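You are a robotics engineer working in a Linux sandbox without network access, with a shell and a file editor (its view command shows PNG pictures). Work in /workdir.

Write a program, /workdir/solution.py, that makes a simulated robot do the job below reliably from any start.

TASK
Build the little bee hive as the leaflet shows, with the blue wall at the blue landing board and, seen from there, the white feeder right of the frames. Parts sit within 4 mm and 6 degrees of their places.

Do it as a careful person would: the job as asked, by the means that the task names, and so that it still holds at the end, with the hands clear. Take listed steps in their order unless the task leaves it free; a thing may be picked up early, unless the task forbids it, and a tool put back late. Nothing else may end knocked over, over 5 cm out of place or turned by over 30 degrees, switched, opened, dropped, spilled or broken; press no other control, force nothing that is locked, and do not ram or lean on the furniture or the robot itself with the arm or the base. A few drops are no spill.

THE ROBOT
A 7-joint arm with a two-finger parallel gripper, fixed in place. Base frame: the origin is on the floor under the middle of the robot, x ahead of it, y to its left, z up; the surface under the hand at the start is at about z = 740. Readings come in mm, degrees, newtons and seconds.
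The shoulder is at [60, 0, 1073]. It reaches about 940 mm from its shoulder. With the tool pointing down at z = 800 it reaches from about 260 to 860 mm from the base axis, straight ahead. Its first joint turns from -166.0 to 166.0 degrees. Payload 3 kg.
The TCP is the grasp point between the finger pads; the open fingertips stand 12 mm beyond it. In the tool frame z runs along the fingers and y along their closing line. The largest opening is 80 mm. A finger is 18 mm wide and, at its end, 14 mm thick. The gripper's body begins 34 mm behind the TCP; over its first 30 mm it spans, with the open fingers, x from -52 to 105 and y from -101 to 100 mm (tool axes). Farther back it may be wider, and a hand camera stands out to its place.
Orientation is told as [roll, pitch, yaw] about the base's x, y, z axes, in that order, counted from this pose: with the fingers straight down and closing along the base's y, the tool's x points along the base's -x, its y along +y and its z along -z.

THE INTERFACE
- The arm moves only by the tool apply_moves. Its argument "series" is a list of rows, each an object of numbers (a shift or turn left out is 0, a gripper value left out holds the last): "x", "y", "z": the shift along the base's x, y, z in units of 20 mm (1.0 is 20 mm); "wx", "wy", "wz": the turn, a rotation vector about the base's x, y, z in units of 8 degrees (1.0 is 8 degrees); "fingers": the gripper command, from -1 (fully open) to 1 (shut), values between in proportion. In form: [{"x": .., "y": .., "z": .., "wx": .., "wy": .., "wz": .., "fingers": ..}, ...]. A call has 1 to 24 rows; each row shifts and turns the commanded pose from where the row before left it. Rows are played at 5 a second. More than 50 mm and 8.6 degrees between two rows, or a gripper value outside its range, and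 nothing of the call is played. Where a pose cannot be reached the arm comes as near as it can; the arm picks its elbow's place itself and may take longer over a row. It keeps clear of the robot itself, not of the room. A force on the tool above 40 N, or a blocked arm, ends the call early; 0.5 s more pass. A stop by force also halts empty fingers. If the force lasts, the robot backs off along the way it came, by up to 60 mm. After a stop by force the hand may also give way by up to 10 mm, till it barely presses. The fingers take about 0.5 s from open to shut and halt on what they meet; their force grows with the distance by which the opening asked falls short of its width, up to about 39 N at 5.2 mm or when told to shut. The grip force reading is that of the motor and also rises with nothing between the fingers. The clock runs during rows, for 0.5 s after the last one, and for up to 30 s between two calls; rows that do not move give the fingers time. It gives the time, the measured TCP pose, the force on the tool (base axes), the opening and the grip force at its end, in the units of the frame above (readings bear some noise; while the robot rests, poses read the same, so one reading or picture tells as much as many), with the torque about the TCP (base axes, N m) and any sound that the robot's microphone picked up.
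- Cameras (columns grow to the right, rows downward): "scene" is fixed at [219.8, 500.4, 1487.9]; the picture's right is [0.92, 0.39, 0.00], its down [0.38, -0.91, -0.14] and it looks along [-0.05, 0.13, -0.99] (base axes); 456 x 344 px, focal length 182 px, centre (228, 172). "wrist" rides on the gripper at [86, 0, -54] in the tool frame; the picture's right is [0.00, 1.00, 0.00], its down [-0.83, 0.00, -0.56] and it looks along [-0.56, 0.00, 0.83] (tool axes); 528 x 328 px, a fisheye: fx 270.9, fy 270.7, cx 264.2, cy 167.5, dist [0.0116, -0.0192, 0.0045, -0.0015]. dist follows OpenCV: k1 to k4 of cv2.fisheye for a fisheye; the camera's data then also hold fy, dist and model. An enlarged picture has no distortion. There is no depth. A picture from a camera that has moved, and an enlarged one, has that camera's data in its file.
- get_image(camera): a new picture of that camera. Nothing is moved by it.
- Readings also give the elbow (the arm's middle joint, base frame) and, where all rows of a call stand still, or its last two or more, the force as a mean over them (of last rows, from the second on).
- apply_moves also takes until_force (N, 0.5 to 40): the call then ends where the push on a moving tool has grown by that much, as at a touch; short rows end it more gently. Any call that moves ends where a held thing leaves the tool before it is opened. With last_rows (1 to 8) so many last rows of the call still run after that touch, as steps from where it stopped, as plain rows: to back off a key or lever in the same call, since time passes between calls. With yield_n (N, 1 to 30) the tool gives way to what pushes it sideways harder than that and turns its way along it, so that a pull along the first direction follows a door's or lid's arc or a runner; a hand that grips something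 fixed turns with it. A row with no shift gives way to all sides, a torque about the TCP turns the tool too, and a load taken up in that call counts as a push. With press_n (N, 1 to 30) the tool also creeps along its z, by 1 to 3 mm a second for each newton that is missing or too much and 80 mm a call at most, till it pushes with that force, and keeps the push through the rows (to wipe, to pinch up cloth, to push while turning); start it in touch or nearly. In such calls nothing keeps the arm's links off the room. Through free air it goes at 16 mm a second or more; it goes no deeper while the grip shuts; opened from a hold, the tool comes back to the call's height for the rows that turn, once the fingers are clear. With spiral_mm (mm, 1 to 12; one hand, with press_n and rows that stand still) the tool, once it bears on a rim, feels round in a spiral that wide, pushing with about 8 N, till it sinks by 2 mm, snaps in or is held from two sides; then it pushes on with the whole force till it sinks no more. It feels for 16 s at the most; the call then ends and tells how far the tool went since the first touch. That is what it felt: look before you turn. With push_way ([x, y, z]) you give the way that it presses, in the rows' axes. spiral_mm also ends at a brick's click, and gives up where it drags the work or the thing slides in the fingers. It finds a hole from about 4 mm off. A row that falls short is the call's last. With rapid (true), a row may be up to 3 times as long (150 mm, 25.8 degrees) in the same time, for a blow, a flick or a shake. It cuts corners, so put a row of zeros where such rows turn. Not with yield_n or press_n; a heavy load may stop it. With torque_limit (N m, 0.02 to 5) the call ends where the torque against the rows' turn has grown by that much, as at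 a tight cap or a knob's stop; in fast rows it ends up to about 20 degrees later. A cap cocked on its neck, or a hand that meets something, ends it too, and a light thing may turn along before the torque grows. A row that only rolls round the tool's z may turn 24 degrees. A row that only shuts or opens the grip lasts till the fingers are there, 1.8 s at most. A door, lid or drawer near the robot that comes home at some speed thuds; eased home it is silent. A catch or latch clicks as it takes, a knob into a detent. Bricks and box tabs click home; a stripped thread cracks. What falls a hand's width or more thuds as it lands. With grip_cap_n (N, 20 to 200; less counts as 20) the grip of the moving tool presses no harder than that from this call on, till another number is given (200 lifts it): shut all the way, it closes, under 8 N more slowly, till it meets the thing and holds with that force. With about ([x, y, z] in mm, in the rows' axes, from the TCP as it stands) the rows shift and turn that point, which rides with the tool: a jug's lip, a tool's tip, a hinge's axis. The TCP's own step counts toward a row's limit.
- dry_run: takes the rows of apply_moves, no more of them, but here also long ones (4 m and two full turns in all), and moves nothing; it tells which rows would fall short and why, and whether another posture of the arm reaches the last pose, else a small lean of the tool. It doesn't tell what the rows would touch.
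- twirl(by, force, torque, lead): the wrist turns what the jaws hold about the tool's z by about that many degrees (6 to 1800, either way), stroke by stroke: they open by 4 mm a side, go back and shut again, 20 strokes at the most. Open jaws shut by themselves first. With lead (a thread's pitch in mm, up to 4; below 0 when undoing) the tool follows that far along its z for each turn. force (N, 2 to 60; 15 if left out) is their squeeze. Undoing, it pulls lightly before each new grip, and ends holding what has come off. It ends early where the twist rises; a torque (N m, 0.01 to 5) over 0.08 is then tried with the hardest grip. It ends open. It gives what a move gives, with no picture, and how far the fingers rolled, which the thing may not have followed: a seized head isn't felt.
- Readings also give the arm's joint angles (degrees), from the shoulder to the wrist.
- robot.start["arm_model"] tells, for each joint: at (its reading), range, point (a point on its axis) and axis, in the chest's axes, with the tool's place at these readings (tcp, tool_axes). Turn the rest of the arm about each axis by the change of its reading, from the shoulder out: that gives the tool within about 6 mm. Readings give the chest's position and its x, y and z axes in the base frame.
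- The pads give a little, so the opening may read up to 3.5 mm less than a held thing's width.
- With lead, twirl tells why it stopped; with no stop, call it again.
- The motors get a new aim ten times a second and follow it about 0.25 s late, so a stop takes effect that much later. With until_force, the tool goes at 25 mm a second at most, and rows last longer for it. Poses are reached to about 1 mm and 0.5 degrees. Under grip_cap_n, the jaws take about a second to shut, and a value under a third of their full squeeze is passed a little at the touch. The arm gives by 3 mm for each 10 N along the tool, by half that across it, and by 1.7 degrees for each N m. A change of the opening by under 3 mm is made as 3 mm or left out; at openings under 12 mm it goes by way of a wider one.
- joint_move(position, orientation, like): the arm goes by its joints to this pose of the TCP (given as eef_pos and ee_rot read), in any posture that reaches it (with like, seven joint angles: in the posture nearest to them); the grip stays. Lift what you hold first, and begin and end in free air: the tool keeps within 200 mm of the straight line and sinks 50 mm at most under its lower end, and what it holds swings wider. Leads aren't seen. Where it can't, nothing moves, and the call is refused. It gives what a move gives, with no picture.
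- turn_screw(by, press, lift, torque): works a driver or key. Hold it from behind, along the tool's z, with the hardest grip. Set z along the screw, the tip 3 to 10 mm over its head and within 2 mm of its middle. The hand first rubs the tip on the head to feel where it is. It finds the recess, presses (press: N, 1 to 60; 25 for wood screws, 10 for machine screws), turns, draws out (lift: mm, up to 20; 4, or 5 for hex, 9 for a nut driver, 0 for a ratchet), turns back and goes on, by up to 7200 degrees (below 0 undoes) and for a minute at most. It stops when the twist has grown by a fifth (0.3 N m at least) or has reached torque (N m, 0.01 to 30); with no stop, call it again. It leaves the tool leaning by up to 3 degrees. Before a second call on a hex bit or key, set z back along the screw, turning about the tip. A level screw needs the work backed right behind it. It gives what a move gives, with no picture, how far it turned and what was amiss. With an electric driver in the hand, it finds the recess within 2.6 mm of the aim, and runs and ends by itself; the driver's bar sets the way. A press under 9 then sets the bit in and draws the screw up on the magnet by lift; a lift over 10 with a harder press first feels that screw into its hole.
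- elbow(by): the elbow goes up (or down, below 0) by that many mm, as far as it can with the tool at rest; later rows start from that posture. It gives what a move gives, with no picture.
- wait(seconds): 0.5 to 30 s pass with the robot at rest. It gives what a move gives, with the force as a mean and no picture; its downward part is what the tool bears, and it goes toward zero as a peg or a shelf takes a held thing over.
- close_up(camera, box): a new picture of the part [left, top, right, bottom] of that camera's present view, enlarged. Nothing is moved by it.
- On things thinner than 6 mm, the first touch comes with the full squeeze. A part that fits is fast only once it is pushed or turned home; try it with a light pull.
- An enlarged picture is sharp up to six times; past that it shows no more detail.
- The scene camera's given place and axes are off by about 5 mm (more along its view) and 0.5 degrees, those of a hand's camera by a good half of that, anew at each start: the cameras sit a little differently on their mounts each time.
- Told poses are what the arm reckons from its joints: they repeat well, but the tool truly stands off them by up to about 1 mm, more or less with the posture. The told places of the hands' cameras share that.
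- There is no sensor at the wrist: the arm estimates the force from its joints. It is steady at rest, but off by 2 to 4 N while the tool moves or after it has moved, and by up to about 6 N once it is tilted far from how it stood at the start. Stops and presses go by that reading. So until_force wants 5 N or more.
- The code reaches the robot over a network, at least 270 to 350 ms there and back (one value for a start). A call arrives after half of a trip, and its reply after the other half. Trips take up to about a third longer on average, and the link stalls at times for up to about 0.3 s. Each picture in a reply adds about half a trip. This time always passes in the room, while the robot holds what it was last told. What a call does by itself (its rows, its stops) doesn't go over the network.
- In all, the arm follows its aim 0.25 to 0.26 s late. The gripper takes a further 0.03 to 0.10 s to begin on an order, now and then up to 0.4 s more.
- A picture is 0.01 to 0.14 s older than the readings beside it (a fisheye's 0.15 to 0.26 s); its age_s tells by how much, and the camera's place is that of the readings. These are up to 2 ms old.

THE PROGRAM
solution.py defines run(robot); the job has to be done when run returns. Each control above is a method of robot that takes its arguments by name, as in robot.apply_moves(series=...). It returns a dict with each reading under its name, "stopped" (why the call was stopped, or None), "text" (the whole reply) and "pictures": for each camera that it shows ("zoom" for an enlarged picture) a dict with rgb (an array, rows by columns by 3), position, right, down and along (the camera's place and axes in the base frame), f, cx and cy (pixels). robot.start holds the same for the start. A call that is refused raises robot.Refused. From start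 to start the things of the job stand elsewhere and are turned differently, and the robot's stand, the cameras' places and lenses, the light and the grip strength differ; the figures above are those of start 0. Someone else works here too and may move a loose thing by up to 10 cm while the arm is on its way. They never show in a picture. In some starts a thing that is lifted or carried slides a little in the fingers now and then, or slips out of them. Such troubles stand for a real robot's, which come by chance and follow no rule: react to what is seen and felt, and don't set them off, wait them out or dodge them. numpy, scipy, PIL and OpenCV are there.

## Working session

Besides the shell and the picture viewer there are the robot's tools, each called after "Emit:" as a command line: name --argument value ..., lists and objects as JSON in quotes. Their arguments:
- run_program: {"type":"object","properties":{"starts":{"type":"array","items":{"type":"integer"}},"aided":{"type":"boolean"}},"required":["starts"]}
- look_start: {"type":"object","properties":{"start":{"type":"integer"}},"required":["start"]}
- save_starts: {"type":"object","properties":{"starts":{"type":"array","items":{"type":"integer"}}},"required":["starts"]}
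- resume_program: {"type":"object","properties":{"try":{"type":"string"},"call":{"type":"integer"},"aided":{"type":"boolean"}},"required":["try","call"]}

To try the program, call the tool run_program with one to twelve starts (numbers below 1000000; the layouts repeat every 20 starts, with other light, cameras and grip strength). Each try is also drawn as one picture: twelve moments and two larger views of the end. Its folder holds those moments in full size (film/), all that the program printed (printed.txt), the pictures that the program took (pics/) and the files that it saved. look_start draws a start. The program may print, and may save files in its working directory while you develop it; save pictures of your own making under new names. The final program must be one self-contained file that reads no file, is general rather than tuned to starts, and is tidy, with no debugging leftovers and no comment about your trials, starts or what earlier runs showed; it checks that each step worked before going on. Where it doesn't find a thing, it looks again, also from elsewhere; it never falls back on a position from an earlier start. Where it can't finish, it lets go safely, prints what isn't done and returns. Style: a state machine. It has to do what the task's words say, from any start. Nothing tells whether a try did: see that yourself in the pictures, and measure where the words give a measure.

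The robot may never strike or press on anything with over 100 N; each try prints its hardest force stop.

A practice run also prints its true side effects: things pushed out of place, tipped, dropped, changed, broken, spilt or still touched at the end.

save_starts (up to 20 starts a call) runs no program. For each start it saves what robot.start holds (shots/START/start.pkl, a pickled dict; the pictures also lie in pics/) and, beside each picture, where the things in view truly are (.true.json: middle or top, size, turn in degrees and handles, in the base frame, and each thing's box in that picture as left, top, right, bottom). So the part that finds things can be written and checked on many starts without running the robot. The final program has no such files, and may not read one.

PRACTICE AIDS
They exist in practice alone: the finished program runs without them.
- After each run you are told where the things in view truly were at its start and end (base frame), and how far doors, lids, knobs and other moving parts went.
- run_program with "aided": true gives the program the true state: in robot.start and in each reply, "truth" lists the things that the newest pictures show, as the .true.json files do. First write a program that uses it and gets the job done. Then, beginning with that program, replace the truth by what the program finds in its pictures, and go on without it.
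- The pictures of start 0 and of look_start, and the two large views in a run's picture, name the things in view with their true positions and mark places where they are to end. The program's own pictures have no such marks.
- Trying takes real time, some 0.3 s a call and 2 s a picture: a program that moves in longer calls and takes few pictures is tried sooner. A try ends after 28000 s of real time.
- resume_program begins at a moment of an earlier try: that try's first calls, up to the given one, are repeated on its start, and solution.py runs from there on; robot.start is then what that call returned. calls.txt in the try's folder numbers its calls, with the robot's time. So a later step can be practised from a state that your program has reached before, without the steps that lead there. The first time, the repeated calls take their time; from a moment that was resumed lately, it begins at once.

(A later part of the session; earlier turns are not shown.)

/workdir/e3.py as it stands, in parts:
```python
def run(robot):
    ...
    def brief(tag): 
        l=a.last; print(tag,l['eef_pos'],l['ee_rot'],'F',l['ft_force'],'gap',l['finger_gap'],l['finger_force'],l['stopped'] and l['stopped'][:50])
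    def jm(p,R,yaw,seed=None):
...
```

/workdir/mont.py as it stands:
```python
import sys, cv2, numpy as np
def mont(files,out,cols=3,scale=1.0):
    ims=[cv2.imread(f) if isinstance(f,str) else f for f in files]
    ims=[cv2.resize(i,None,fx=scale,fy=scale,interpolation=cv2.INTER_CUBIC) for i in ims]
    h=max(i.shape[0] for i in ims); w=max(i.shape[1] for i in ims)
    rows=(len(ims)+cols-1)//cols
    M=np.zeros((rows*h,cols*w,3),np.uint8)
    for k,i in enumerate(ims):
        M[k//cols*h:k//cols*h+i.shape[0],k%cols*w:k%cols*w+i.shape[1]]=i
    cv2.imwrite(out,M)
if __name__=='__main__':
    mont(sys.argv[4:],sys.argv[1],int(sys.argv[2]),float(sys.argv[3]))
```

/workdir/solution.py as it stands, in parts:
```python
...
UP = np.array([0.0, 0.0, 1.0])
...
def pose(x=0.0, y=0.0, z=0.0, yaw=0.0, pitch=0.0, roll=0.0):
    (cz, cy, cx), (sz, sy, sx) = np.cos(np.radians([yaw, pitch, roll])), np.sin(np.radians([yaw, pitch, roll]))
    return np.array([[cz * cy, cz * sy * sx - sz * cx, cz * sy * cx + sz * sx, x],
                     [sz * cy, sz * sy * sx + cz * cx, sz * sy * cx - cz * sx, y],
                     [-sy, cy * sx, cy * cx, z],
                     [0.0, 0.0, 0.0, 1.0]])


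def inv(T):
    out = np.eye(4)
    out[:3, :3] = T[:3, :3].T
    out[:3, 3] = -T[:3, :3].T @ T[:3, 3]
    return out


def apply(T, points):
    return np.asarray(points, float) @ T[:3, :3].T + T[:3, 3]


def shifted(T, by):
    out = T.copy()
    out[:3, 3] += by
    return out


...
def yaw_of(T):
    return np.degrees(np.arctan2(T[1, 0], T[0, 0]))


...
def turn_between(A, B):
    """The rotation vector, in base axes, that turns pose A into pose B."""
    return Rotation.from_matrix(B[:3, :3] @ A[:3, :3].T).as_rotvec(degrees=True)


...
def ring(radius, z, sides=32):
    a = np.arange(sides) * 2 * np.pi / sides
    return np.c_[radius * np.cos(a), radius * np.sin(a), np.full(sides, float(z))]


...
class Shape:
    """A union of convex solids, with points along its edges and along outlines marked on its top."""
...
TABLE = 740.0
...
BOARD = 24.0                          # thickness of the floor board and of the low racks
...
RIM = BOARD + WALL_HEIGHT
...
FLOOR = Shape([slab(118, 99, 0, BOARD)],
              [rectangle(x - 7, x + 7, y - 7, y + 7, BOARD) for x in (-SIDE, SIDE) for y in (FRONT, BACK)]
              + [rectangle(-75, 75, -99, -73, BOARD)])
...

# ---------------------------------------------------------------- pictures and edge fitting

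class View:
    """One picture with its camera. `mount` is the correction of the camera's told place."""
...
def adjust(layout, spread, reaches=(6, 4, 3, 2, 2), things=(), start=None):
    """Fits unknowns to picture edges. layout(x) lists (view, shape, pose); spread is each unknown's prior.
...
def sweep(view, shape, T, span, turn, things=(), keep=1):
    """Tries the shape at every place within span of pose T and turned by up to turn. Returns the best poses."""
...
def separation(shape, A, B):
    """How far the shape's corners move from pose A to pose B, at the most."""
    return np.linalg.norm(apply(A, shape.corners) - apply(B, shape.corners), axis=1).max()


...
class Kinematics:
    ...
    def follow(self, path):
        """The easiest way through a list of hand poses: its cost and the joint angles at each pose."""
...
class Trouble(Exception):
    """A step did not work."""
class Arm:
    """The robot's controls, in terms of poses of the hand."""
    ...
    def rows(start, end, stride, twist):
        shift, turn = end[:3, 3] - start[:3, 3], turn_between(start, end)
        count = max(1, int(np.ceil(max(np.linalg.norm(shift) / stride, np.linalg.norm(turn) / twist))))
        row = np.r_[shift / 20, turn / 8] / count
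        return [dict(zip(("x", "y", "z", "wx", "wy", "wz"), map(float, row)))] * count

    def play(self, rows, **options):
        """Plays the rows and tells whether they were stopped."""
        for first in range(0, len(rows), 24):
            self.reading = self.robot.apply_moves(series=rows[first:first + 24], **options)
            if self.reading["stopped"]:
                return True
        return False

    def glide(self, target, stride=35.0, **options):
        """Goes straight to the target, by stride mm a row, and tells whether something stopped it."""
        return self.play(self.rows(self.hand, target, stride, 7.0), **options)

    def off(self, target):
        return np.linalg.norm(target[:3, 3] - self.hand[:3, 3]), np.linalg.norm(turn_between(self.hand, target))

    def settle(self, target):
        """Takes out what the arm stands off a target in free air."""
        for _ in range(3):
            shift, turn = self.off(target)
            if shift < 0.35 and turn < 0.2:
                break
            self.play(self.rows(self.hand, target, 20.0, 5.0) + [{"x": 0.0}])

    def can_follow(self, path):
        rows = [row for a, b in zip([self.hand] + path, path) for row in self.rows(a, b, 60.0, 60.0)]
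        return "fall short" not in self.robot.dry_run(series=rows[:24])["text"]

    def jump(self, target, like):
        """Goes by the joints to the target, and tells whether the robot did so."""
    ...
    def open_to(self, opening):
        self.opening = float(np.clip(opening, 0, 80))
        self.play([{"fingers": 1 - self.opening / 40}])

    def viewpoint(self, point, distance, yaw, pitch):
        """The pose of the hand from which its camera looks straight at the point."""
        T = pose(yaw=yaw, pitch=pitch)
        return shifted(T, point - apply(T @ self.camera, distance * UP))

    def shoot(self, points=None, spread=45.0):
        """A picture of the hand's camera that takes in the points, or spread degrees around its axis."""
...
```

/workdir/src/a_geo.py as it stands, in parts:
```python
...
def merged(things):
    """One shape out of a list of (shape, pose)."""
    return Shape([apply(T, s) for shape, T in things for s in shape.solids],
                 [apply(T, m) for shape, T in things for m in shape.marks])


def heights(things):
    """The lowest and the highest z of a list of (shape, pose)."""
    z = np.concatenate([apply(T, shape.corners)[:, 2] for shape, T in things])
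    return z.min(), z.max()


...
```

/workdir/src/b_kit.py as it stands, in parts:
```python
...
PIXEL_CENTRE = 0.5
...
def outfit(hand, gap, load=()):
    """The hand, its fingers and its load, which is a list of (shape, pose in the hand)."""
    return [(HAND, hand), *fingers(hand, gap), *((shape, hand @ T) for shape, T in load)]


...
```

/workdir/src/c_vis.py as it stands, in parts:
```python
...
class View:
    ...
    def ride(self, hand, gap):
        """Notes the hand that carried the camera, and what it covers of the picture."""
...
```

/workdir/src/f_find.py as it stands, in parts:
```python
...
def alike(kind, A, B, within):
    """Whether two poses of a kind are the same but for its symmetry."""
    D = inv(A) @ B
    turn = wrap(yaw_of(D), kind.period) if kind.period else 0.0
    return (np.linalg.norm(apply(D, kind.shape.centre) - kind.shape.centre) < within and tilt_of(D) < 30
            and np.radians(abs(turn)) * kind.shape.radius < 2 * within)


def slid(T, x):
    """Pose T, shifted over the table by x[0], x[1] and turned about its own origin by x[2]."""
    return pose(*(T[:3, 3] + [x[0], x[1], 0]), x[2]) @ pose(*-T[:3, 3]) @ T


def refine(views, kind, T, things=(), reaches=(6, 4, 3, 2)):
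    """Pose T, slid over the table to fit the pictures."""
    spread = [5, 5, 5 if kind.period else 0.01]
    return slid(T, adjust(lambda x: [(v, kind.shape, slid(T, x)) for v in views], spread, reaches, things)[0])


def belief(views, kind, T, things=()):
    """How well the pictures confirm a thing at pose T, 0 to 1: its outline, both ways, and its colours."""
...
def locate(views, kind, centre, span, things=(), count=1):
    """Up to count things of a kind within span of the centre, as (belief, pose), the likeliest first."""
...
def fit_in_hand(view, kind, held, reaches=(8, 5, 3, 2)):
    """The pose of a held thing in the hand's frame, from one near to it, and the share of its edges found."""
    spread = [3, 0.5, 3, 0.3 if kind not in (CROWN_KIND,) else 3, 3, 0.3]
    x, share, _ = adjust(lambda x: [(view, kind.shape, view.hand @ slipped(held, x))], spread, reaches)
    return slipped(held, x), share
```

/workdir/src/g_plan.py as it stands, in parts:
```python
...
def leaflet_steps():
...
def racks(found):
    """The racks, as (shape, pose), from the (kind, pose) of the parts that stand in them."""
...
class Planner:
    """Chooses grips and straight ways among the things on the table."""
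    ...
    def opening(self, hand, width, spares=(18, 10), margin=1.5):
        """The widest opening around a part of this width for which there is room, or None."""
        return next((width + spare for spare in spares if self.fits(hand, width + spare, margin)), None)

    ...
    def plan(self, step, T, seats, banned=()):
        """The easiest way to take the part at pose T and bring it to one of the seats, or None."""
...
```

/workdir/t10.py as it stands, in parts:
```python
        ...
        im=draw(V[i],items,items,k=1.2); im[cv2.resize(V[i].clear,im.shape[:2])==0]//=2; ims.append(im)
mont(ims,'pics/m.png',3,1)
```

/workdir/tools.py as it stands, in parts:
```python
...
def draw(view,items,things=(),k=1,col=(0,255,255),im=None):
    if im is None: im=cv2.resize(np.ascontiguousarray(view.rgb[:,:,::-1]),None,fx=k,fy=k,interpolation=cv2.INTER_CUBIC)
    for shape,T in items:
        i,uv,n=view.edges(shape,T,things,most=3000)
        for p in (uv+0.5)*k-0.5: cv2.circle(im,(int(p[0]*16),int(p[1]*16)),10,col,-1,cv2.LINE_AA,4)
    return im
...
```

```bash
cd /workdir && export OMP_NUM_THREADS=1 && cat > src/h_bench.py <<'E'


# ---------------------------------------------------------------- what is known of the table

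class Part:
    """A part that is not built in yet."""

    def __init__(self, kind, T):
        self.kind, self.T = kind, T
        self.banned = []


class Bench:
    """The floor board with what is built on it, the loose parts and their racks."""

    def __init__(self):
        self.floor = None
        self.built = [(FLOOR, np.eye(4))]
        self.hive = FLOOR
        self.loose, self.racks = [], []
        self.ground = None

    def of(self, kind):
        return [part for part in self.loose if part.kind is kind]

    def others(self, but=None):
        return [(part.kind.shape, part.T) for part in self.loose if part is not but]

    def things(self, but=None):
        if self.floor is None:
            return []
        return [(shape, self.floor @ T) for shape, T in self.built] + self.others(but)

    def skyline(self, but=None):
        return max([TABLE + RIM] + [heights([thing])[1] for thing in self.things(but)])

    def planner(self, kinematics, but=None):
        return Planner(kinematics, self.things(but) + self.racks, self.skyline(but))

    def add(self, shape, T):
        self.built.append((shape, T))
        self.hive = merged(self.built)

    def take_stock(self):
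        """Notes the racks, and the ground that is known to be table as things stand on it."""
        self.racks = racks([(part.kind, part.T) for part in self.loose])
        corners = np.vstack([apply(T, shape.corners) for shape, T in self.things()])[:, :2]
        self.ground = Shape([np.vstack([np.insert(corners, 2, z, axis=1) for z in (0, 2 * TABLE)])], step=500)

    def sight_hive(self, view, load=(), span=0):
        """Fits the hive to a picture, searching within span if that is given. Returns the pose and its share."""
        hiding = [*self.others(), *load]
        starts = sweep(view, self.hive, self.floor, span, span / 4, hiding, keep=3) if span else [self.floor]
        fits = []
        for T in starts:
            x, share, _ = adjust(lambda x: [(view, self.hive, slid(T, x))], [3, 3, 1], (8, 5, 3, 2), hiding)
            fits.append((slid(T, x), share))
        return max(fits, key=lambda fit: fit[1])

    def sight_part(self, view, kind, T, but=None):
        """Fits a part near pose T to a picture. Returns the pose and the belief in it."""
        things = self.things(but)
        fits = [refine([view], kind, T @ pose(yaw=turn), things, (9, 6, 4, 3, 2))
                for turn in ((0, 90, 180, 270) if kind is POST_KIND else (0,))]
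        return max(((U, belief([view], kind, U, things)) for U in fits), key=lambda fit: fit[1])
E
cat > src/i_build.py <<'E'


# ---------------------------------------------------------------- the state machine

HIGH = TABLE + 285.0      # the hand stays above this over parts of the table that it does not know
HINT, SURE = 0.25, 0.55   # beliefs that are worth a closer look, and that settle it
HOPS = [(0, 0), (0, 0.9), (0, -0.9), (0.9, 0), (-0.9, 0), (0.9, 0.9), (-0.9, -0.9), (-0.9, 0.9), (0.9, -0.9),
        (0, 1.9), (0, -1.9), (1.9, 0), (-1.9, 0)]


def note(*what):
    pass


class Builder:
    """Each state is a method that returns the next state."""

    def __init__(self, robot):
        self.robot, self.arm, self.bench = robot, Arm(robot), Bench()
        self.kinematics = self.arm.kinematics
        self.todo = leaflet_steps()
        self.lookouts, self.close_ups = [], []
        self.part = self.plan = self.held = None
        self.sliding = False
        self.troubles = 0

    def run(self):
        state = self.find_floor
        while state:
            note("STATE", state.__name__)
            try:
                state = state()
            except (Trouble, self.robot.Refused) as trouble:
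                print(f"{self.step.kind.name}: {trouble}")
                self.troubles += 1
                state = self.recover if self.troubles < 6 else self.give_up

    @property
    def step(self):
        return self.todo[0]

    @property
    def load(self):
        return [] if self.held is None else [(self.step.kind.shape, self.held)]

    # ---- getting about

    def rise(self, level):
        hand = self.arm.hand
        lift = level - heights(outfit(hand, self.arm.gap, self.load))[0]
        if lift > 6:
            self.arm.play(self.arm.rows(hand, shifted(hand, lift * UP), 30.0, 7.0))

    def travel(self, target, joints):
        """Goes over the things on the table to a pose that is above them all."""
        shift, turn = self.arm.off(target)
        if shift < 150 and turn < 20 and np.abs(joints - self.arm.joints).max() < 40:
            return self.arm.follow([target])
        self.rise(self.bench.skyline(self.part) + 55)
        if not self.arm.jump(target, joints):
            raise Trouble("the arm found no way there")

    def go_to(self, hand):
        """Travels to a pose if that is easy to reach, and tells whether it is."""
        cost, joints = self.kinematics.follow([hand])
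        if cost < 3:
            self.travel(hand, joints[0])
        return cost < 3

    def look_at(self, point, corners=None):
        """A picture of a place on the table from high up, enlarged to the corners if there are any."""
        azimuth = self.kinematics.azimuth(point)
        for turn, pitch in itertools.product((0, -50, 50, 180), (20, 32, 8, 44, -5, -18, 56)):
            hands = (self.arm.viewpoint(point, distance, azimuth + turn, pitch) for distance in range(250, 800, 15))
            hand = next(T for T in hands if heights(outfit(T, 80))[0] > HIGH)
            if self.go_to(hand):
                return self.arm.shoot(corners)
        raise Trouble("a place on the table cannot be looked at")

    def spot(self, azimuth, radius):
        return apply(pose(*self.kinematics.shoulder[:2], TABLE, azimuth), [radius, 0, 0])

    # ---- getting to know the table

    def find_floor(self):
        self.arm.open_to(80)
        views = itertools.chain([View(self.robot.get_image(camera="scene")["pictures"]["scene"])],
                                (self.look_at(self.spot(azimuth, 560)) for azimuth in (60, 20, -20, -60, 100, -100)))
        for view in views:
            for rating, T in locate([view], FLOOR_KIND, self.kinematics.shoulder, 900):
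                if rating > 0.45:
                    self.bench.floor = T
                    return self.calibrate
        raise Trouble("the floor board is not to be seen")

    def calibrate(self):
        """Looks at the floor board from several sides, which tells how the camera sits on the hand."""
        centre = apply(self.bench.floor, BOARD * UP)
        azimuth = self.kinematics.azimuth(centre)
        radius = np.linalg.norm((centre - self.kinematics.shoulder)[:2]) + 75
        self.lookouts = [self.arm.shoot() for turn in (34, -28, 0)
                         if self.go_to(self.arm.viewpoint(self.spot(azimuth + turn, radius), 490, azimuth + turn, 18))]
        found = locate(self.lookouts[-1:], FLOOR_KIND, centre, 250)
        if not found or found[0][0] < SURE:
            raise Trouble("the floor board is not where it seemed to be")
        floor = found[0][1]
        near = [self.arm.shoot(apply(floor, 1.1 * FLOOR.corners))
                for turn, pitch, distance in ((-80, 5, 330), (0, 34, 300), (80, 5, 330), (0, 0, 300))
                if self.go_to(self.arm.viewpoint(apply(floor, BOARD * UP), distance, azimuth + turn, pitch))]
        mount, floor, share = calibrate(self.lookouts + near, floor)
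        beliefs = [belief([view], FLOOR_KIND, floor) for view in near]
        note("cal", mount[:3, 3], share, beliefs, floor[:2, 3], yaw_of(floor))
        if len(near) < 2 or min(beliefs) < SURE:
            raise Trouble("the pictures of the floor board do not agree")
        self.arm.mount, self.bench.floor = mount, floor
        return self.survey

    def survey(self):
        for kind, count in KIT.items():
            self.find(kind, count, self.bench.floor[:3, 3])
        self.bench.take_stock()
        self.lookouts, self.close_ups = [], []
        return self.choose

    def sights(self, around):
        """Sets of pictures to search: those at hand, then new ones from more and more places."""
        if self.lookouts:
            yield self.lookouts
            yield from ([view] for _, view in self.close_ups[::-1])
        else:
            yield [self.look_at(around * [1, 1, 0] + TABLE * UP)]
        azimuth = self.kinematics.azimuth(self.bench.floor[:3, 3])
        for turn, radius in ((25, 360), (-15, 400), (-25, 780), (25, 720), (0, 700), (55, 500), (-50, 560)):
            yield [self.look_at(self.spot(azimuth + turn, radius))]

    def find(self, kind, count, around):
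        """Searches until count parts of the kind are known, and tells whether they are."""
        bench, doubted = self.bench, []
        for views in self.sights(around):
            missing = count - len(bench.of(kind))
            for rating, T in locate(views, kind, bench.floor[:3, 3], 680, bench.things(), missing + 1):
                if rating > HINT and not any(alike(kind, T, U, 8) for U in doubted):
                    doubted.append(T)
                    self.examine(kind, T)
                    note("hint", kind.name, rating, T[:2, 3])
                    if len(bench.of(kind)) >= count:
                        return True
        return False

    def examine(self, kind, T):
        """Takes a closer look at what may be a part, and notes it if it is one."""
        centre = apply(T, kind.shape.centre)
        reach = max(kind.shape.radius + 30, 130)
        at_hand = [view for point, view in self.close_ups
                   if np.linalg.norm((point - centre)[:2]) + kind.shape.radius < 165]
        for view in at_hand[-1:] + [None]:
            if view is None:
                view = self.look_at(centre, centre + ring(reach, 0, 8))
                self.close_ups.append((centre, view))
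            for _, U in locate([view], kind, centre, kind.shape.radius + 20, self.bench.things()):
                U, rating = self.bench.sight_part(view, kind, U)
                note("examined", kind.name, rating, U[:3, 3], yaw_of(U))
                if rating > SURE:
                    return self.bench.loose.append(Part(kind, U))

    # ---- taking a part

    def choose(self):
        """Picks the part for the next step, and plans how to move it."""
        step, bench = self.step, self.bench
        self.part = None
        if not bench.of(step.kind) and not self.find(step.kind, 1, bench.floor[:3, 3]):
            raise Trouble("it is not to be seen")
        seats = [bench.floor @ seat for seat in step.seats]
        plans = [(bench.planner(self.kinematics, part).plan(step, part.T, seats, part.banned), part)
                 for part in bench.of(step.kind)]
        self.sliding = not any(plan for plan, _ in plans)
        if self.sliding:
            plans = [(bench.planner(self.kinematics, part).slide(step, part.T, seats, bench.ground, part.banned), part)
                     for part in bench.of(step.kind) if step.handles]
        if not any(plan for plan, _ in plans):
            raise Trouble("there is no way to move it")
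        self.plan, self.part = min(((plan, part) for plan, part in plans if plan), key=lambda p: p[0].cost)
        note("plan", step.kind.name, self.sliding, self.plan.cost, self.plan.grip.hand[:3, 3], self.plan.drop)
        return self.approach

    def approach(self):
        """Goes above the part and checks that it is still where it was."""
        part, (hand, clear, top) = self.part, self.plan.pick.path
        if self.arm.gap < 70:
            self.arm.open_to(80)
        self.travel(top, self.plan.pick.joints)
        if not self.arm.can_follow([clear, hand]):
            part.banned.append(self.plan.grip)
            raise Trouble("the arm cannot reach it that way")
        self.arm.follow([clear])
        view = self.arm.shoot(apply(part.T, part.kind.shape.centre) + ring(part.kind.shape.radius + 30, 0, 8))
        T, rating = self.bench.sight_part(view, part.kind, part.T, part)
        note("approach", rating, separation(part.kind.shape, T, part.T))
        if rating < 0.45:
            return self.search
        moved = separation(part.kind.shape, T, part.T) > 5
        part.T = T
        return self.choose if moved else self.grasp

    def search(self):
        """Looks for a part that is not where it was."""
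        print(f"{self.step.kind.name}: it has moved")
        part, self.part = self.part, None
        self.bench.loose.remove(part)
        self.arm.follow(self.plan.pick.path[-1:])
        self.close_ups = []
        self.find(part.kind, len(self.bench.of(part.kind)) + 1, part.T[:3, 3])
        return self.choose

    def grasp(self):
        arm, part, grip = self.arm, self.part, self.plan.grip
        shape = part.kind.shape
        above = shifted(part.T @ grip.hand, 45 * UP)
        arm.follow([above])
        view = arm.shoot(apply(part.T, 1.1 * shape.corners))
        T = refine([view], part.kind, part.T, self.bench.things(part), (8, 5, 3, 2))
        rating = belief([view], part.kind, T, self.bench.things(part))
        note("grasp", rating, apply(inv(part.T), T[:3, 3]), yaw_of(inv(part.T) @ T))
        if rating < 0.35 or separation(shape, T, part.T) > 5:
            raise Trouble("it does not look as it did")
        part.T, hand = T, T @ grip.hand
        arm.open_to(self.plan.opening)
        if arm.glide(hand, 5.0, until_force=10):
            raise Trouble("the fingers met something")
        arm.settle(hand)
        arm.open_to(0)
        note("gap", arm.gap, arm.off(hand), arm.reading["ft_force"])
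        if abs(arm.gap - grip.width) > 4:
            raise Trouble("the fingers did not get hold of it")
        self.held = inv(grip.hand)
        return self.slide if self.sliding else self.carry

    def slide(self):
        self.arm.follow(self.plan.place.path[1:-2], 12.0)
        self.part.T = self.arm.hand @ self.held
        self.arm.open_to(self.plan.opening)
        self.held = None
        self.arm.follow(self.plan.place.path[-2:])
        self.part.banned = []
        return self.choose

    # ---- building it in

    def check_hold(self):
        if abs(self.arm.gap - self.plan.grip.width) > 4:
            raise Trouble("it slipped out of the fingers")

    def carry(self):
        arm, pick, place = self.arm, self.plan.pick, self.plan.place
        arm.follow([shifted(arm.hand, 20 * UP)], 7.0)
        arm.follow(pick.path[1:], 25.0)
        self.check_hold()
        self.travel(place.path[-1], place.joints)
        self.check_hold()
        if not arm.can_follow(place.path[-2::-1]):
            raise Trouble("the arm cannot reach its place")
        arm.follow([place.path[-2]])
        return self.align

    def seat(self):
        """The seat that was planned, on the floor board as it stands now."""
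        return min((self.bench.floor @ T for T in self.step.seats),
                   key=lambda T: np.linalg.norm(turn_between(T, self.plan.seat)))

    def measure(self, corners):
        """Takes a picture and fits both the held part and the hive to it."""
        arm, bench, kind = self.arm, self.bench, self.step.kind
        view = arm.shoot(corners)
        held, share = fit_in_hand(view, kind, self.held)
        load = [(kind.shape, view.hand @ held)]
        bench.loose.remove(self.part)
        floor, agreement = bench.sight_hive(view, load)
        bench.loose.append(self.part)
        change = inv(bench.floor) @ floor
        note("held", share, (held @ inv(self.held))[:3, 3], turn_between(self.held, held),
             "hive", agreement, change[:2, 3], yaw_of(change))
        self.held, bench.floor = held, floor

    def align(self):
        """Brings the part to just before its seat, by what the camera sees of both."""
        arm, step = self.arm, self.step
        self.measure(None)
        seat = self.seat()
        hand, way = seat @ inv(self.held), seat[:3, :3] @ step.way
        before = shifted(hand, -(step.depth + 8) * way + (4 * UP if step.way[2] == 0 else 0))
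        via = [shifted(hand, -50 * way + 12 * UP + k * UP) for k in (60, 0)] if step.way[2] == 0 else []
        arm.follow([*via, before], 20.0)
        self.measure(np.vstack([apply(T, 1.15 * step.kind.shape.corners) for T in (seat, arm.hand @ self.held)]))
        return self.insert

    def insert(self):
        """Feels the part into its seat."""
        arm, step, seat = self.arm, self.step, self.seat()
        way = seat[:3, :3] @ step.way
        hand = shifted(seat @ inv(self.held), self.plan.drop * UP)
        if step.way[2] == 0:
            arm.settle(shifted(hand, -(step.depth + 5) * way + 0.4 * UP))
            stopped = arm.glide(shifted(hand, 0.4 * UP + 0.5 * way), 1.5, until_force=8)
            note("pushed", stopped, (arm.hand[:3, 3] - hand[:3, 3]) @ way, arm.reading["ft_force"])
            return self.release
        depth = step.depth - self.plan.drop
        for hop in HOPS:
            aim = shifted(hand, seat[:3, :2] @ hop)
            arm.settle(shifted(aim, (depth + 3) * UP))
            stopped = arm.glide(shifted(aim, max(depth - 7, 3) * UP), 1.2, until_force=7)
            note("entry", hop, stopped, arm.hand[2, 3] - hand[2, 3], arm.reading["ft_force"], arm.reading["torque"])
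            if not stopped:
                break
        else:
            raise Trouble("it does not go in")
        if depth > 10:
            stopped = arm.glide(shifted(aim, 3 * UP), 4.0, until_force=12)
            note("slide", stopped, arm.hand[2, 3] - hand[2, 3], arm.reading["ft_force"], arm.reading["torque"])
        stopped = arm.glide(shifted(aim, -(0 if self.plan.drop else 14) * UP), 1.0, until_force=7)
        note("seat", stopped, arm.hand[2, 3] - hand[2, 3], arm.reading["ft_force"], arm.reading["torque"])
        if arm.hand[2, 3] - hand[2, 3] > 3 and step.kind is not ROOF_KIND:
            raise Trouble("it does not go home")
        return self.release

    def release(self):
        arm, width = self.arm, self.plan.grip.width
        planner = self.bench.planner(self.kinematics, self.part)
        self.part.T = arm.hand @ self.held
        arm.open_to(planner.opening(arm.hand, width, (20, 14, 9, 6), 0.7) or width + 3.5)
        self.held = None
        arm.follow([shifted(arm.hand, self.plan.place.path[1][:3, 3] - self.plan.place.path[0][:3, 3])], 12.0)
        arm.follow([shifted(arm.hand, (self.plan.place.path[-2][2, 3] - arm.hand[2, 3]) * UP)])
        arm.open_to(80)
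        return self.verify

    def verify(self):
        """Checks in a picture that the part sits in its seat."""
        bench, kind = self.bench, self.step.kind
        view = self.arm.shoot()
        self.part.T = self.seat()
        bench.floor, agreement = bench.sight_hive(view)
        seat = self.seat()
        T = refine([view], kind, seat, bench.things(self.part))
        rating = belief([view], kind, T, bench.things(self.part))
        note("verify", agreement, rating, (inv(seat) @ T)[:2, 3], yaw_of(inv(seat) @ T))
        bench.loose.remove(self.part)
        bench.add(kind.shape, inv(bench.floor) @ seat)
        self.part, self.troubles = None, 0
        self.todo.pop(0)
        return self.choose if self.todo else self.finish

    # ---- ends

    def recover(self):
        if self.held is not None:
            return self.give_up
        self.rise(self.bench.skyline() + 55)
        return self.choose if self.bench.ground else self.find_floor

    def finish(self):
        self.rise(self.bench.skyline() + 80)
        print("The hive is built.")

    def give_up(self):
        self.arm.open_to(self.arm.gap + 10)
        self.held = None
        self.rise(self.bench.skyline() + 80)
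        print("Not done:", ", ".join(step.kind.name for step in self.todo))


def run(robot):
    Builder(robot).run()
E
cat > devtail.py <<'E'


# ---- development wrapper
import pickle, time, traceback
NOTES, SHOTS = [], []
def _fmt(w):
    if isinstance(w, (str, bool, np.bool_)) or w is None: return str(w)
    try: return np.array2string(np.round(np.array(w, float), 2), separator=',', suppress_small=True, max_line_width=300).replace(' ', '')
    except Exception: return str(w)
def note(*what):
    NOTES.append(f"{BUILDER.arm.reading['t']:.0f} " + ' '.join(_fmt(w) for w in what))
_shoot = Arm.shoot
def _shoot2(self, points=None):
    v = _shoot(self, points); B = BUILDER
    SHOTS.append(dict(jpg=cv2.imencode('.png', v.rgb)[1], told=v.told, f=v.f, c=v.c, hand=v.hand, gap=self.gap, mount=self.mount, note=len(NOTES),
                      name=[n for n in NOTES if 'STATE' in n][-1].split()[-1], left=len(B.todo), floor=B.bench.floor, held=B.held,
                      part=None if B.part is None else B.part.T, loose=[(p.kind.name, p.T) for p in B.bench.loose], built=[T for _, T in B.bench.built]))
    NOTES.append(f'   shot {len(SHOTS)-1}')
    return v
Arm.shoot = _shoot2
_print = print
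def print(*a):
    note('PRINT', *a); _print(*a)
def run(robot):
    global BUILDER
    BUILDER = Builder(robot); t = time.process_time()
    try: BUILDER.run()
    except Exception: _print(traceback.format_exc()[-1500:])
    _print(f"t={BUILDER.arm.reading['t']:.0f} cpu={time.process_time()-t:.0f} shots={len(SHOTS)}")
    open('notes.txt', 'w').write('\n'.join(NOTES) + '\n'); pickle.dump(SHOTS, open('shots.pkl', 'wb'))
E
cat > mk.sh <<'E'
#!/bin/bash
cd /workdir; cat src/*.py devtail.py > solution.py; python -c "import solution" && wc -l solution.py
E
chmod +x mk.sh; ./mk.sh; sed -i 's/\[a-g\]_/[a-i]_/' tools.py
```

```text
1446 solution.py
```

Emit:
run_program --starts '[18]'

```text
start 18: the program ran to its end; ended at 495 s after 292 calls; force stops 0; side effects: none; picture: runs/009_start18/film.png
truly, at the start (base frame, mm): hive floor board middle [330.0, 551.0, 752.0], turned -3.0 degrees; corner post middle [260.0, 693.0, 807.0], turned 0.0 degrees; corner post middle [320.0, 693.0, 807.0], turned 90.0 degrees; corner post middle [380.0, 693.0, 807.0], turned 0.0 degrees; corner post middle [440.0, 693.0, 807.0], turned 90.0 degrees; end wall middle [70.0, 384.0, 798.0], turned 0.0 degrees; end wall middle [70.0, 430.0, 798.0], turned 0.0 degrees; notched wall middle [70.0, 476.0, 798.0], turned 0.0 degrees; entrance wall middle [70.0, 522.0, 798.0], turned 0.0 degrees; comb frame middle [-34.0, 653.0, 796.0], turned 0.0 degrees; comb frame middle [13.0, 653.0, 796.0], turned 0.0 degrees; comb frame middle [60.0, 653.0, 796.0], turned 0.0 degrees; comb frame middle [107.0, 653.0, 796.0], turned 0.0 degrees; syrup feeder middle [154.0, 653.0, 798.0], turned 0.0 degrees; entrance block middle [498.0, 452.0, 752.0], turned 30.0 degrees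; crown board middle [676.0, 423.0, 751.0], turned 0.0 degrees
truly, at the end (base frame, mm): hive floor board middle [330.0, 551.0, 752.0], turned -3.0 degrees; corner post middle [235.0, 638.0, 807.0], turned 87.0 degrees; corner post middle [227.0, 506.0, 807.0], turned 177.0 degrees; corner post middle [435.0, 626.0, 807.0], turned -3.0 degrees; corner post middle [427.0, 495.0, 807.0], turned -93.0 degrees; end wall middle [231.0, 573.0, 816.0], turned 87.0 degrees; end wall middle [70.0, 430.0, 798.0], turned 0.0 degrees; notched wall middle [335.0, 632.0, 816.0], turned 176.0 degrees; entrance wall middle [70.0, 522.0, 798.0], turned 0.0 degrees; comb frame middle [-34.0, 653.0, 796.0], turned 0.0 degrees; comb frame middle [13.0, 653.0, 796.0], turned 0.0 degrees; comb frame middle [60.0, 653.0, 796.0], turned 0.0 degrees; comb frame middle [107.0, 653.0, 796.0], turned 0.0 degrees; syrup feeder middle [154.0, 653.0, 798.0], turned 0.0 degrees; entrance block middle [498.0, 452.0, 752.0], turned 30.0 degrees; crown board middle [676.0, 423.0, 751.0], turned 0.0 degrees
post: it has moved
end wall: it has moved
end wall: it has moved
end wall: it does not look as it did
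end wall: it does not look as it did
end wall: it does not look as it did
end wall: it does not look as it did
end wall: it does not look as it did
end wall: it does not look as it did
Not done: end wall, blue wall, entrance block, frame, frame, frame, frame, feeder, crown board, plug, roof
t=494 cpu=57 shots=68
```

```bash
cd /workdir && grep -v "STATE\|shot" runs/009_start18/notes.txt | head -150
```

```text
25 cal [-0.62,-1.88,1.11] 0.97 [0.87,0.87,0.87,0.89] [329.62,551.07] -3.12
29 examined roof 0.83 [677.97,646.83,740.] 176.25
29 hint roof 0.84 [677.3,646.15]
34 examined crown board 0.84 [675.04,424.02,740.] -0.16
34 hint crown board 0.84 [675.62,423.75]
38 examined blue wall 0.78 [69.66,522.23,746.] 0.01
38 hint blue wall 0.68 [69.08,522.46]
38 examined notched wall 0.74 [69.43,476.31,746.] -0.01
38 hint notched wall 0.71 [69.07,476.54]
48 examined end wall 0.84 [69.83,383.51,746.] 0.
48 hint end wall 0.76 [69.23,385.34]
48 examined end wall 0.84 [69.83,383.51,746.] 0.
48 hint end wall 0.57 [69.25,430.88]
64 examined feeder 0.89 [153.65,653.04,841.4] 90.03
64 hint feeder 0.65 [153.6,653.3]
71 examined frame 0.89 [-34.29,652.83,841.4] 90.04
71 hint frame 0.83 [-34.33,653.3]
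74 examined frame 0.89 [-34.24,652.99,841.4] 89.98
74 hint frame 0.82 [59.73,653.27]
74 examined frame 0.89 [59.71,653.,841.4] 90.02
74 hint frame 0.75 [106.72,653.41]
74 examined frame 0.89 [-34.24,652.99,841.4] 89.98
74 hint frame 0.74 [12.59,653.38]
84 examined post 0.83 [439.73,693.28,764.] 89.28
84 hint post 0.82 [440.16,693.57]
88 examined post 0.84 [379.82,693.17,764.] 0.26
88 hint post 0.81 [319.65,693.51]
88 examined post 0.81 [260.,693.08,764.] -0.12
88 hint post 0.8 [259.73,693.62]
88 examined post 0.88 [439.83,693.3,764.] 90.58
88 hint post 0.83 [379.72,693.19]
96 examined entrance block 0.83 [498.07,452.47,740.] 30.58
96 hint entrance block 0.78 [498.06,452.5]
96 examined plug 0.66 [196.48,400.69,740.] 0.
96 hint plug 0.79 [196.68,400.67]
96 plan post False 0.01 [0.,0.,92.] 0.
104 approach 0.87 0.33
107 grasp 0.86 [0.28,0.19,0.] 0.48
117 gap 26. [0.46,0.1] [0.7,1.4,-0.7]
126 held 0.78 [1.18,0.24,-0.63] [0.04,0.72,-0.07] hive 1. [-0.22,0.3] -0.
129 held 0.78 [-0.32,-0.06,0.12] [0.02,0.01,-0.] hive 0.98 [0.17,0.2] 0.05
135 entry [0.,0.] False 11.1 [0.3,0.1,-1.4] [-0.13,-0.13,0.07]
137 slide False 2.8 [-0.8,-0.3,-1.4] [0.,-0.13,0.16]
139 seat True -0.1 [-0.6,-0.9,0.2] [0.,-0.07,0.01]
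146 verify 0.97 0.82 [0.11,-0.] 0.06
146 plan post False 0.02 [0.,0.,92.] 0.
152 approach 0.87 0.37
155 grasp 0.89 [0.24,0.13,0.] 0.24
165 gap 26. [0.16,0.12] [-0.1,-0.1,-0.9]
174 held 0.84 [1.7,0.22,-0.52] [0.02,0.69,-0.02] hive 1. [0.29,-0.76] 0.17
177 held 0.79 [-0.24,0.05,0.18] [-0.12,0.16,-0.16] hive 0.95 [0.06,0.37] -0.11
184 entry [0.,0.] False 11.38 [0.,0.6,-0.6] [-0.02,-0.05,0.06]
186 slide False 2.58 [-2.1,-0.3,0.2] [0.11,0.14,0.1]
188 seat True -0.32 [-0.5,-0.7,-0.1] [0.16,-0.2,0.03]
195 verify 0.99 0.82 [0.66,0.47] 0.18
195 plan post False 0.34 [0.,0.,92.] 0.
204 approach 0.85 0.68
206 grasp 0.84 [0.12,-0.01,0.] -0.16
216 gap 26. [0.65,0.24] [0.5,-0.8,-0.7]
228 held 0.89 [0.52,0.38,-0.47] [-0.15,0.51,-0.11] hive 0.98 [0.14,0.75] -0.22
231 held 0.79 [-0.06,-0.07,0.05] [-0.,0.2,0.05] hive 0.96 [0.09,-0.38] 0.1
237 entry [0.,0.] False 11.99 [0.,-0.5,-1.] [0.08,-0.07,-0.02]
239 slide False 2.69 [-0.2,-0.4,-1.3] [0.17,-0.08,0.06]
241 seat True -0.41 [0.2,-0.6,-0.3] [-0.13,-0.05,0.01]
248 verify 0.97 0.86 [-0.03,0.28] 0.23
248 plan post False 0.37 [0.,0.,92.] 0.
255 approach 0.03 2.35
255 PRINT post: it has moved
264 examined post 0.8 [319.87,693.14,764.] 89.34
264 hint post 0.82 [319.78,693.14]
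264 plan post False 0.03 [0.,0.,92.] 0.
269 approach 0.83 0.82
272 grasp 0.88 [0.03,0.12,0.] 0.2
282 gap 26. [0.62,0.43] [0.,0.4,-1.3]
291 held 0.81 [-0.21,0.27,-0.18] [-0.31,-0.29,0.04] hive 0.98 [-0.86,-0.12] -0.12
294 held 0.89 [-0.48,-0.01,0.23] [0.,-0.08,-0.07] hive 0.95 [0.17,-0.05] 0.06
301 entry [0.,0.] False 10.36 [1.,0.9,0.] [0.,0.08,-0.07]
302 slide False 3.26 [0.5,0.2,0.3] [-0.13,0.,0.09]
305 seat True 0.06 [1.,0.8,1.3] [-0.08,-0.05,0.07]
312 verify 0.99 0.88 [-0.12,-0.13] 0.41
312 plan notched wall False 0.01 [0.,0.,86.] 0.
320 approach 0.76 0.69
322 grasp 0.73 [0.37,0.12,0.] 0.01
331 gap 9. [0.26,0.48] [-0.2,1.,0.7]
343 held 0.76 [-0.01,0.23,0.39] [-0.02,-0.05,0.03] hive 0.96 [0.13,-0.23] -0.14
345 held 0.74 [-0.,-0.01,0.] [-0.,0.05,0.01] hive 0.99 [-0.13,0.15] 0.06
352 entry [0.,0.] False 97.9 [-0.2,-0.3,-2.] [0.06,-0.02,0.03]
358 slide False 1.9 [1.1,0.9,-0.7] [-0.31,0.04,-0.03]
360 seat True 0.4 [0.7,0.6,-0.3] [-0.26,-0.15,0.04]
366 verify 0.96 0.74 [-0.47,0.05] -0.19
366 plan end wall False 0.01 [0.,0.,94.] 0.
375 approach 0.63 1.51
377 grasp 0.81 [1.18,0.04,0.] 0.02
387 gap 9. [0.43,0.14] [0.8,-0.2,-1.1]
396 held 0.82 [0.55,0.27,-2.77] [0.06,0.17,0.04] hive 0.92 [0.57,0.32] 0.02
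398 held 0.77 [0.13,-0.01,1.] [-0.11,-0.92,0.01] hive 0.9 [0.27,0.27] -0.16
405 entry [0.,0.] False 98.53 [-0.9,0.5,-0.4] [-0.16,-0.17,0.01]
410 slide False 2.33 [1.1,0.6,-0.6] [-0.1,-0.12,-0.09]
413 seat True -1.57 [0.9,0.,0.3] [-0.02,0.02,-0.06]
420 verify 0.95 0.88 [0.44,-0.33] -0.15
420 plan end wall False 0.01 [0.,0.,94.] 0.
426 approach 0.09 3.25
426 PRINT end wall: it has moved
433 examined end wall 0.86 [69.66,429.91,746.] -0.11
433 hint end wall 0.8 [69.62,429.14]
433 plan end wall False 0.1 [0.,0.,94.] 0.
439 approach 0.36 0.59
439 PRINT end wall: it has moved
446 examined end wall 0.87 [69.73,429.63,746.] 0.02
446 hint end wall 0.8 [69.7,429.65]
446 plan end wall False 0.32 [0.,0.,94.] 0.
452 approach 0.68 1.19
454 grasp 0.25 [1.53,0.04,0.] 0.08
454 PRINT end wall: it does not look as it did
456 plan end wall False 0.04 [0.,0.,94.] 0.
459 approach 0.77 0.15
461 grasp 0. [1.61,0.01,0.] 0.04
461 PRINT end wall: it does not look as it did
463 plan end wall False 0.04 [0.,0.,94.] 0.
466 approach 0.73 0.38
469 grasp 0. [1.44,0.12,0.] 0.05
469 PRINT end wall: it does not look as it did
470 plan end wall False 0.06 [0.,0.,94.] 0.
474 approach 0.77 0.22
476 grasp 0. [1.57,0.09,0.] 0.05
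476 PRINT end wall: it does not look as it did
478 plan end wall False 0.03 [0.,0.,94.] 0.
482 approach 0.73 0.1
484 grasp 0. [1.64,-0.23,0.] 0.06
484 PRINT end wall: it does not look as it did
486 plan end wall False 0.05 [0.,0.,94.] 0.
489 approach 0.77 0.1
491 grasp 0. [1.69,0.08,0.] 0.03
491 PRINT end wall: it does not look as it did
494 PRINT Not done: end wall, blue wall, entrance block, frame, frame, frame, frame, feeder, crown board, plug, roof
```

View /workdir/runs/009_start18/film.png

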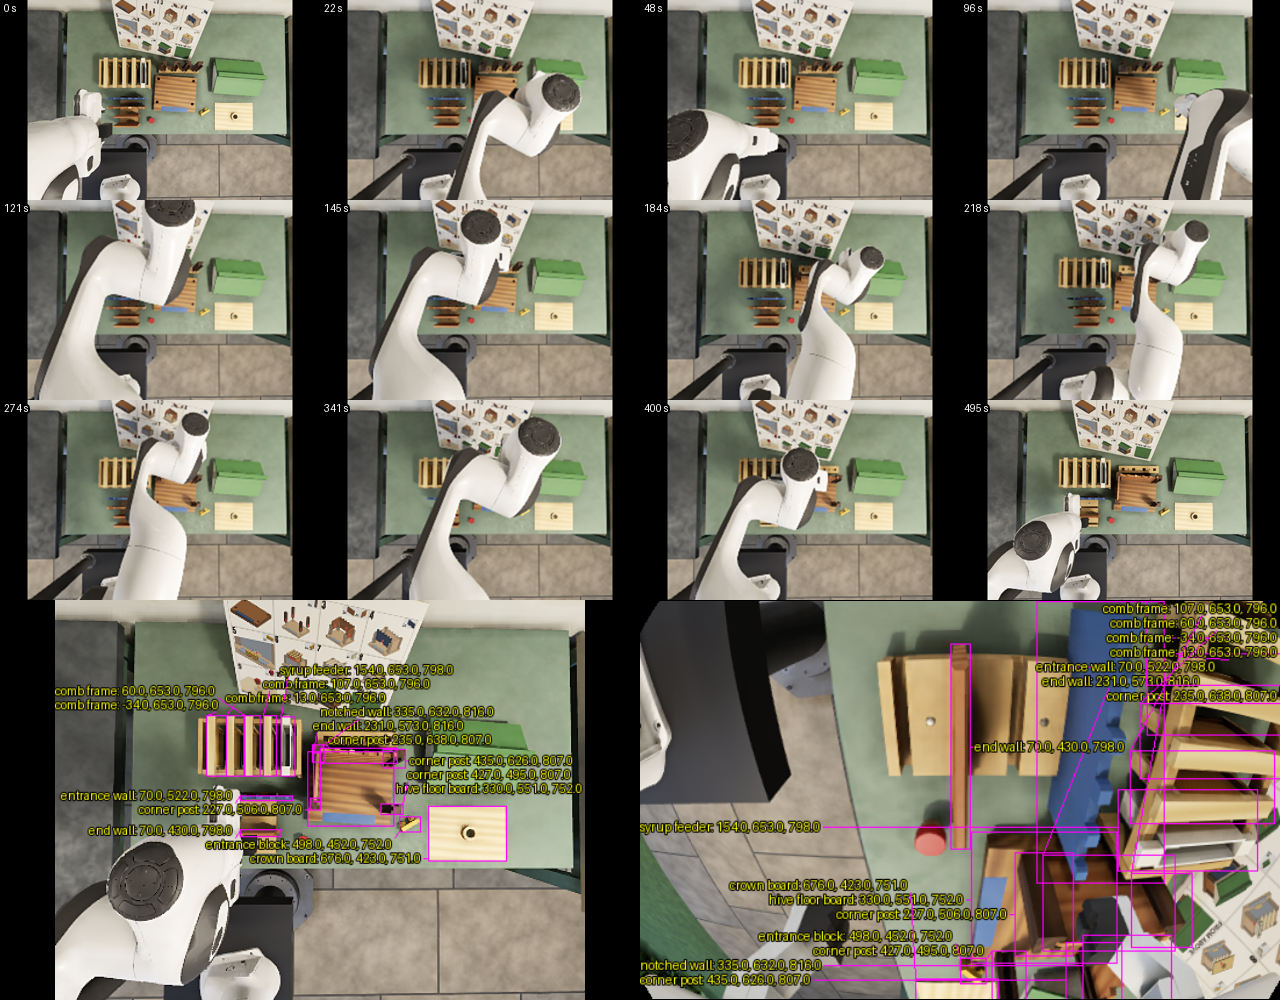

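```bash
cd /workdir && export OMP_NUM_THREADS=1 && cat > sv.py <<'E'
from tools import *
KINDS={k.name:k for k in KIT}; STEPS=leaflet_steps()
def rundir(n): return sorted(glob.glob(f'/workdir/runs/{n}*'))[0]
def load(n): return pickle.load(open(rundir(n)+'/shots.pkl','rb'))
def mkview(s):
    T=s['told']; v=View(dict(rgb=cv2.imdecode(s['jpg'],1),right=T[:3,0],down=T[:3,1],along=T[:3,2],position=T[:3,3],f=s['f'],cx=s['c'][0]+PIXEL_CENTRE,cy=s['c'][1]+PIXEL_CENTRE),s['mount']); v.ride(s['hand'],s['gap']); return v
def kind_of(s): return STEPS[len(STEPS)-s['left']].kind
def hive_of(s): return [(sh,s['floor']@T) for sh,T in zip([FLOOR]+[t.kind.shape for t in STEPS],s['built'])]
def show(s,i='',over=True,k=1):
    v=mkview(s); items=[]
    if over and s['floor'] is not None:
        items=hive_of(s)
        if s['held'] is not None: items.append((kind_of(s).shape,v.hand@s['held']))
        elif s['part'] is not None: items.append((kind_of(s).shape,s['part']))
    im=draw(v,items,items,k); cv2.putText(im,f"{i} {s['name']} {kind_of(s).name}",(4,14),0,0.5,(0,255,255),1); return im
if __name__=='__main__':
    S=load(sys.argv[1]); idx=eval(sys.argv[2]); cols=int(sys.argv[3]); sc=float(sys.argv[4]); over=len(sys.argv)<6
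    mont([show(S[i],i,over) for i in idx if i<len(S)],'pics/m.png',cols,sc)
E
grep -A1 "shot" runs/009_start18/notes.txt | grep -v "^--" | paste - - | cut -c1-40 | sed -n '36,58p'; python sv.py 009 "[41,42,43,44,46,47,48,49]" 4 0.95 raw
```

```text
294 held 0.89 [-0.48,-0.01,0.23] [0.,-0.
312 verify 0.99 0.88 [-0.12,-0.13] 0.41	
320 approach 0.76 0.69	   shot 41
322 grasp 0.73 [0.37,0.12,0.] 0.01	   sh
343 held 0.76 [-0.01,0.23,0.39] [-0.02,-
345 held 0.74 [-0.,-0.01,0.] [-0.,0.05,0
366 verify 0.96 0.74 [-0.47,0.05] -0.19	
375 approach 0.63 1.51	   shot 46
377 grasp 0.81 [1.18,0.04,0.] 0.02	   sh
396 held 0.82 [0.55,0.27,-2.77] [0.06,0.
398 held 0.77 [0.13,-0.01,1.] [-0.11,-0.
420 verify 0.95 0.88 [0.44,-0.33] -0.15	
426 approach 0.09 3.25	   shot 51
   shot 52	433 examined end wall 0.86 [6
   shot 53	439 approach 0.36 0.59
   shot 54	   shot 55
446 examined end wall 0.87 [69.73,429.63
452 approach 0.68 1.19	   shot 57
454 grasp 0.25 [1.53,0.04,0.] 0.08	   sh
459 approach 0.77 0.15	   shot 59
461 grasp 0. [1.61,0.01,0.] 0.04	   shot
466 approach 0.73 0.38	   shot 61
469 grasp 0. [1.44,0.12,0.] 0.05	   shot
```

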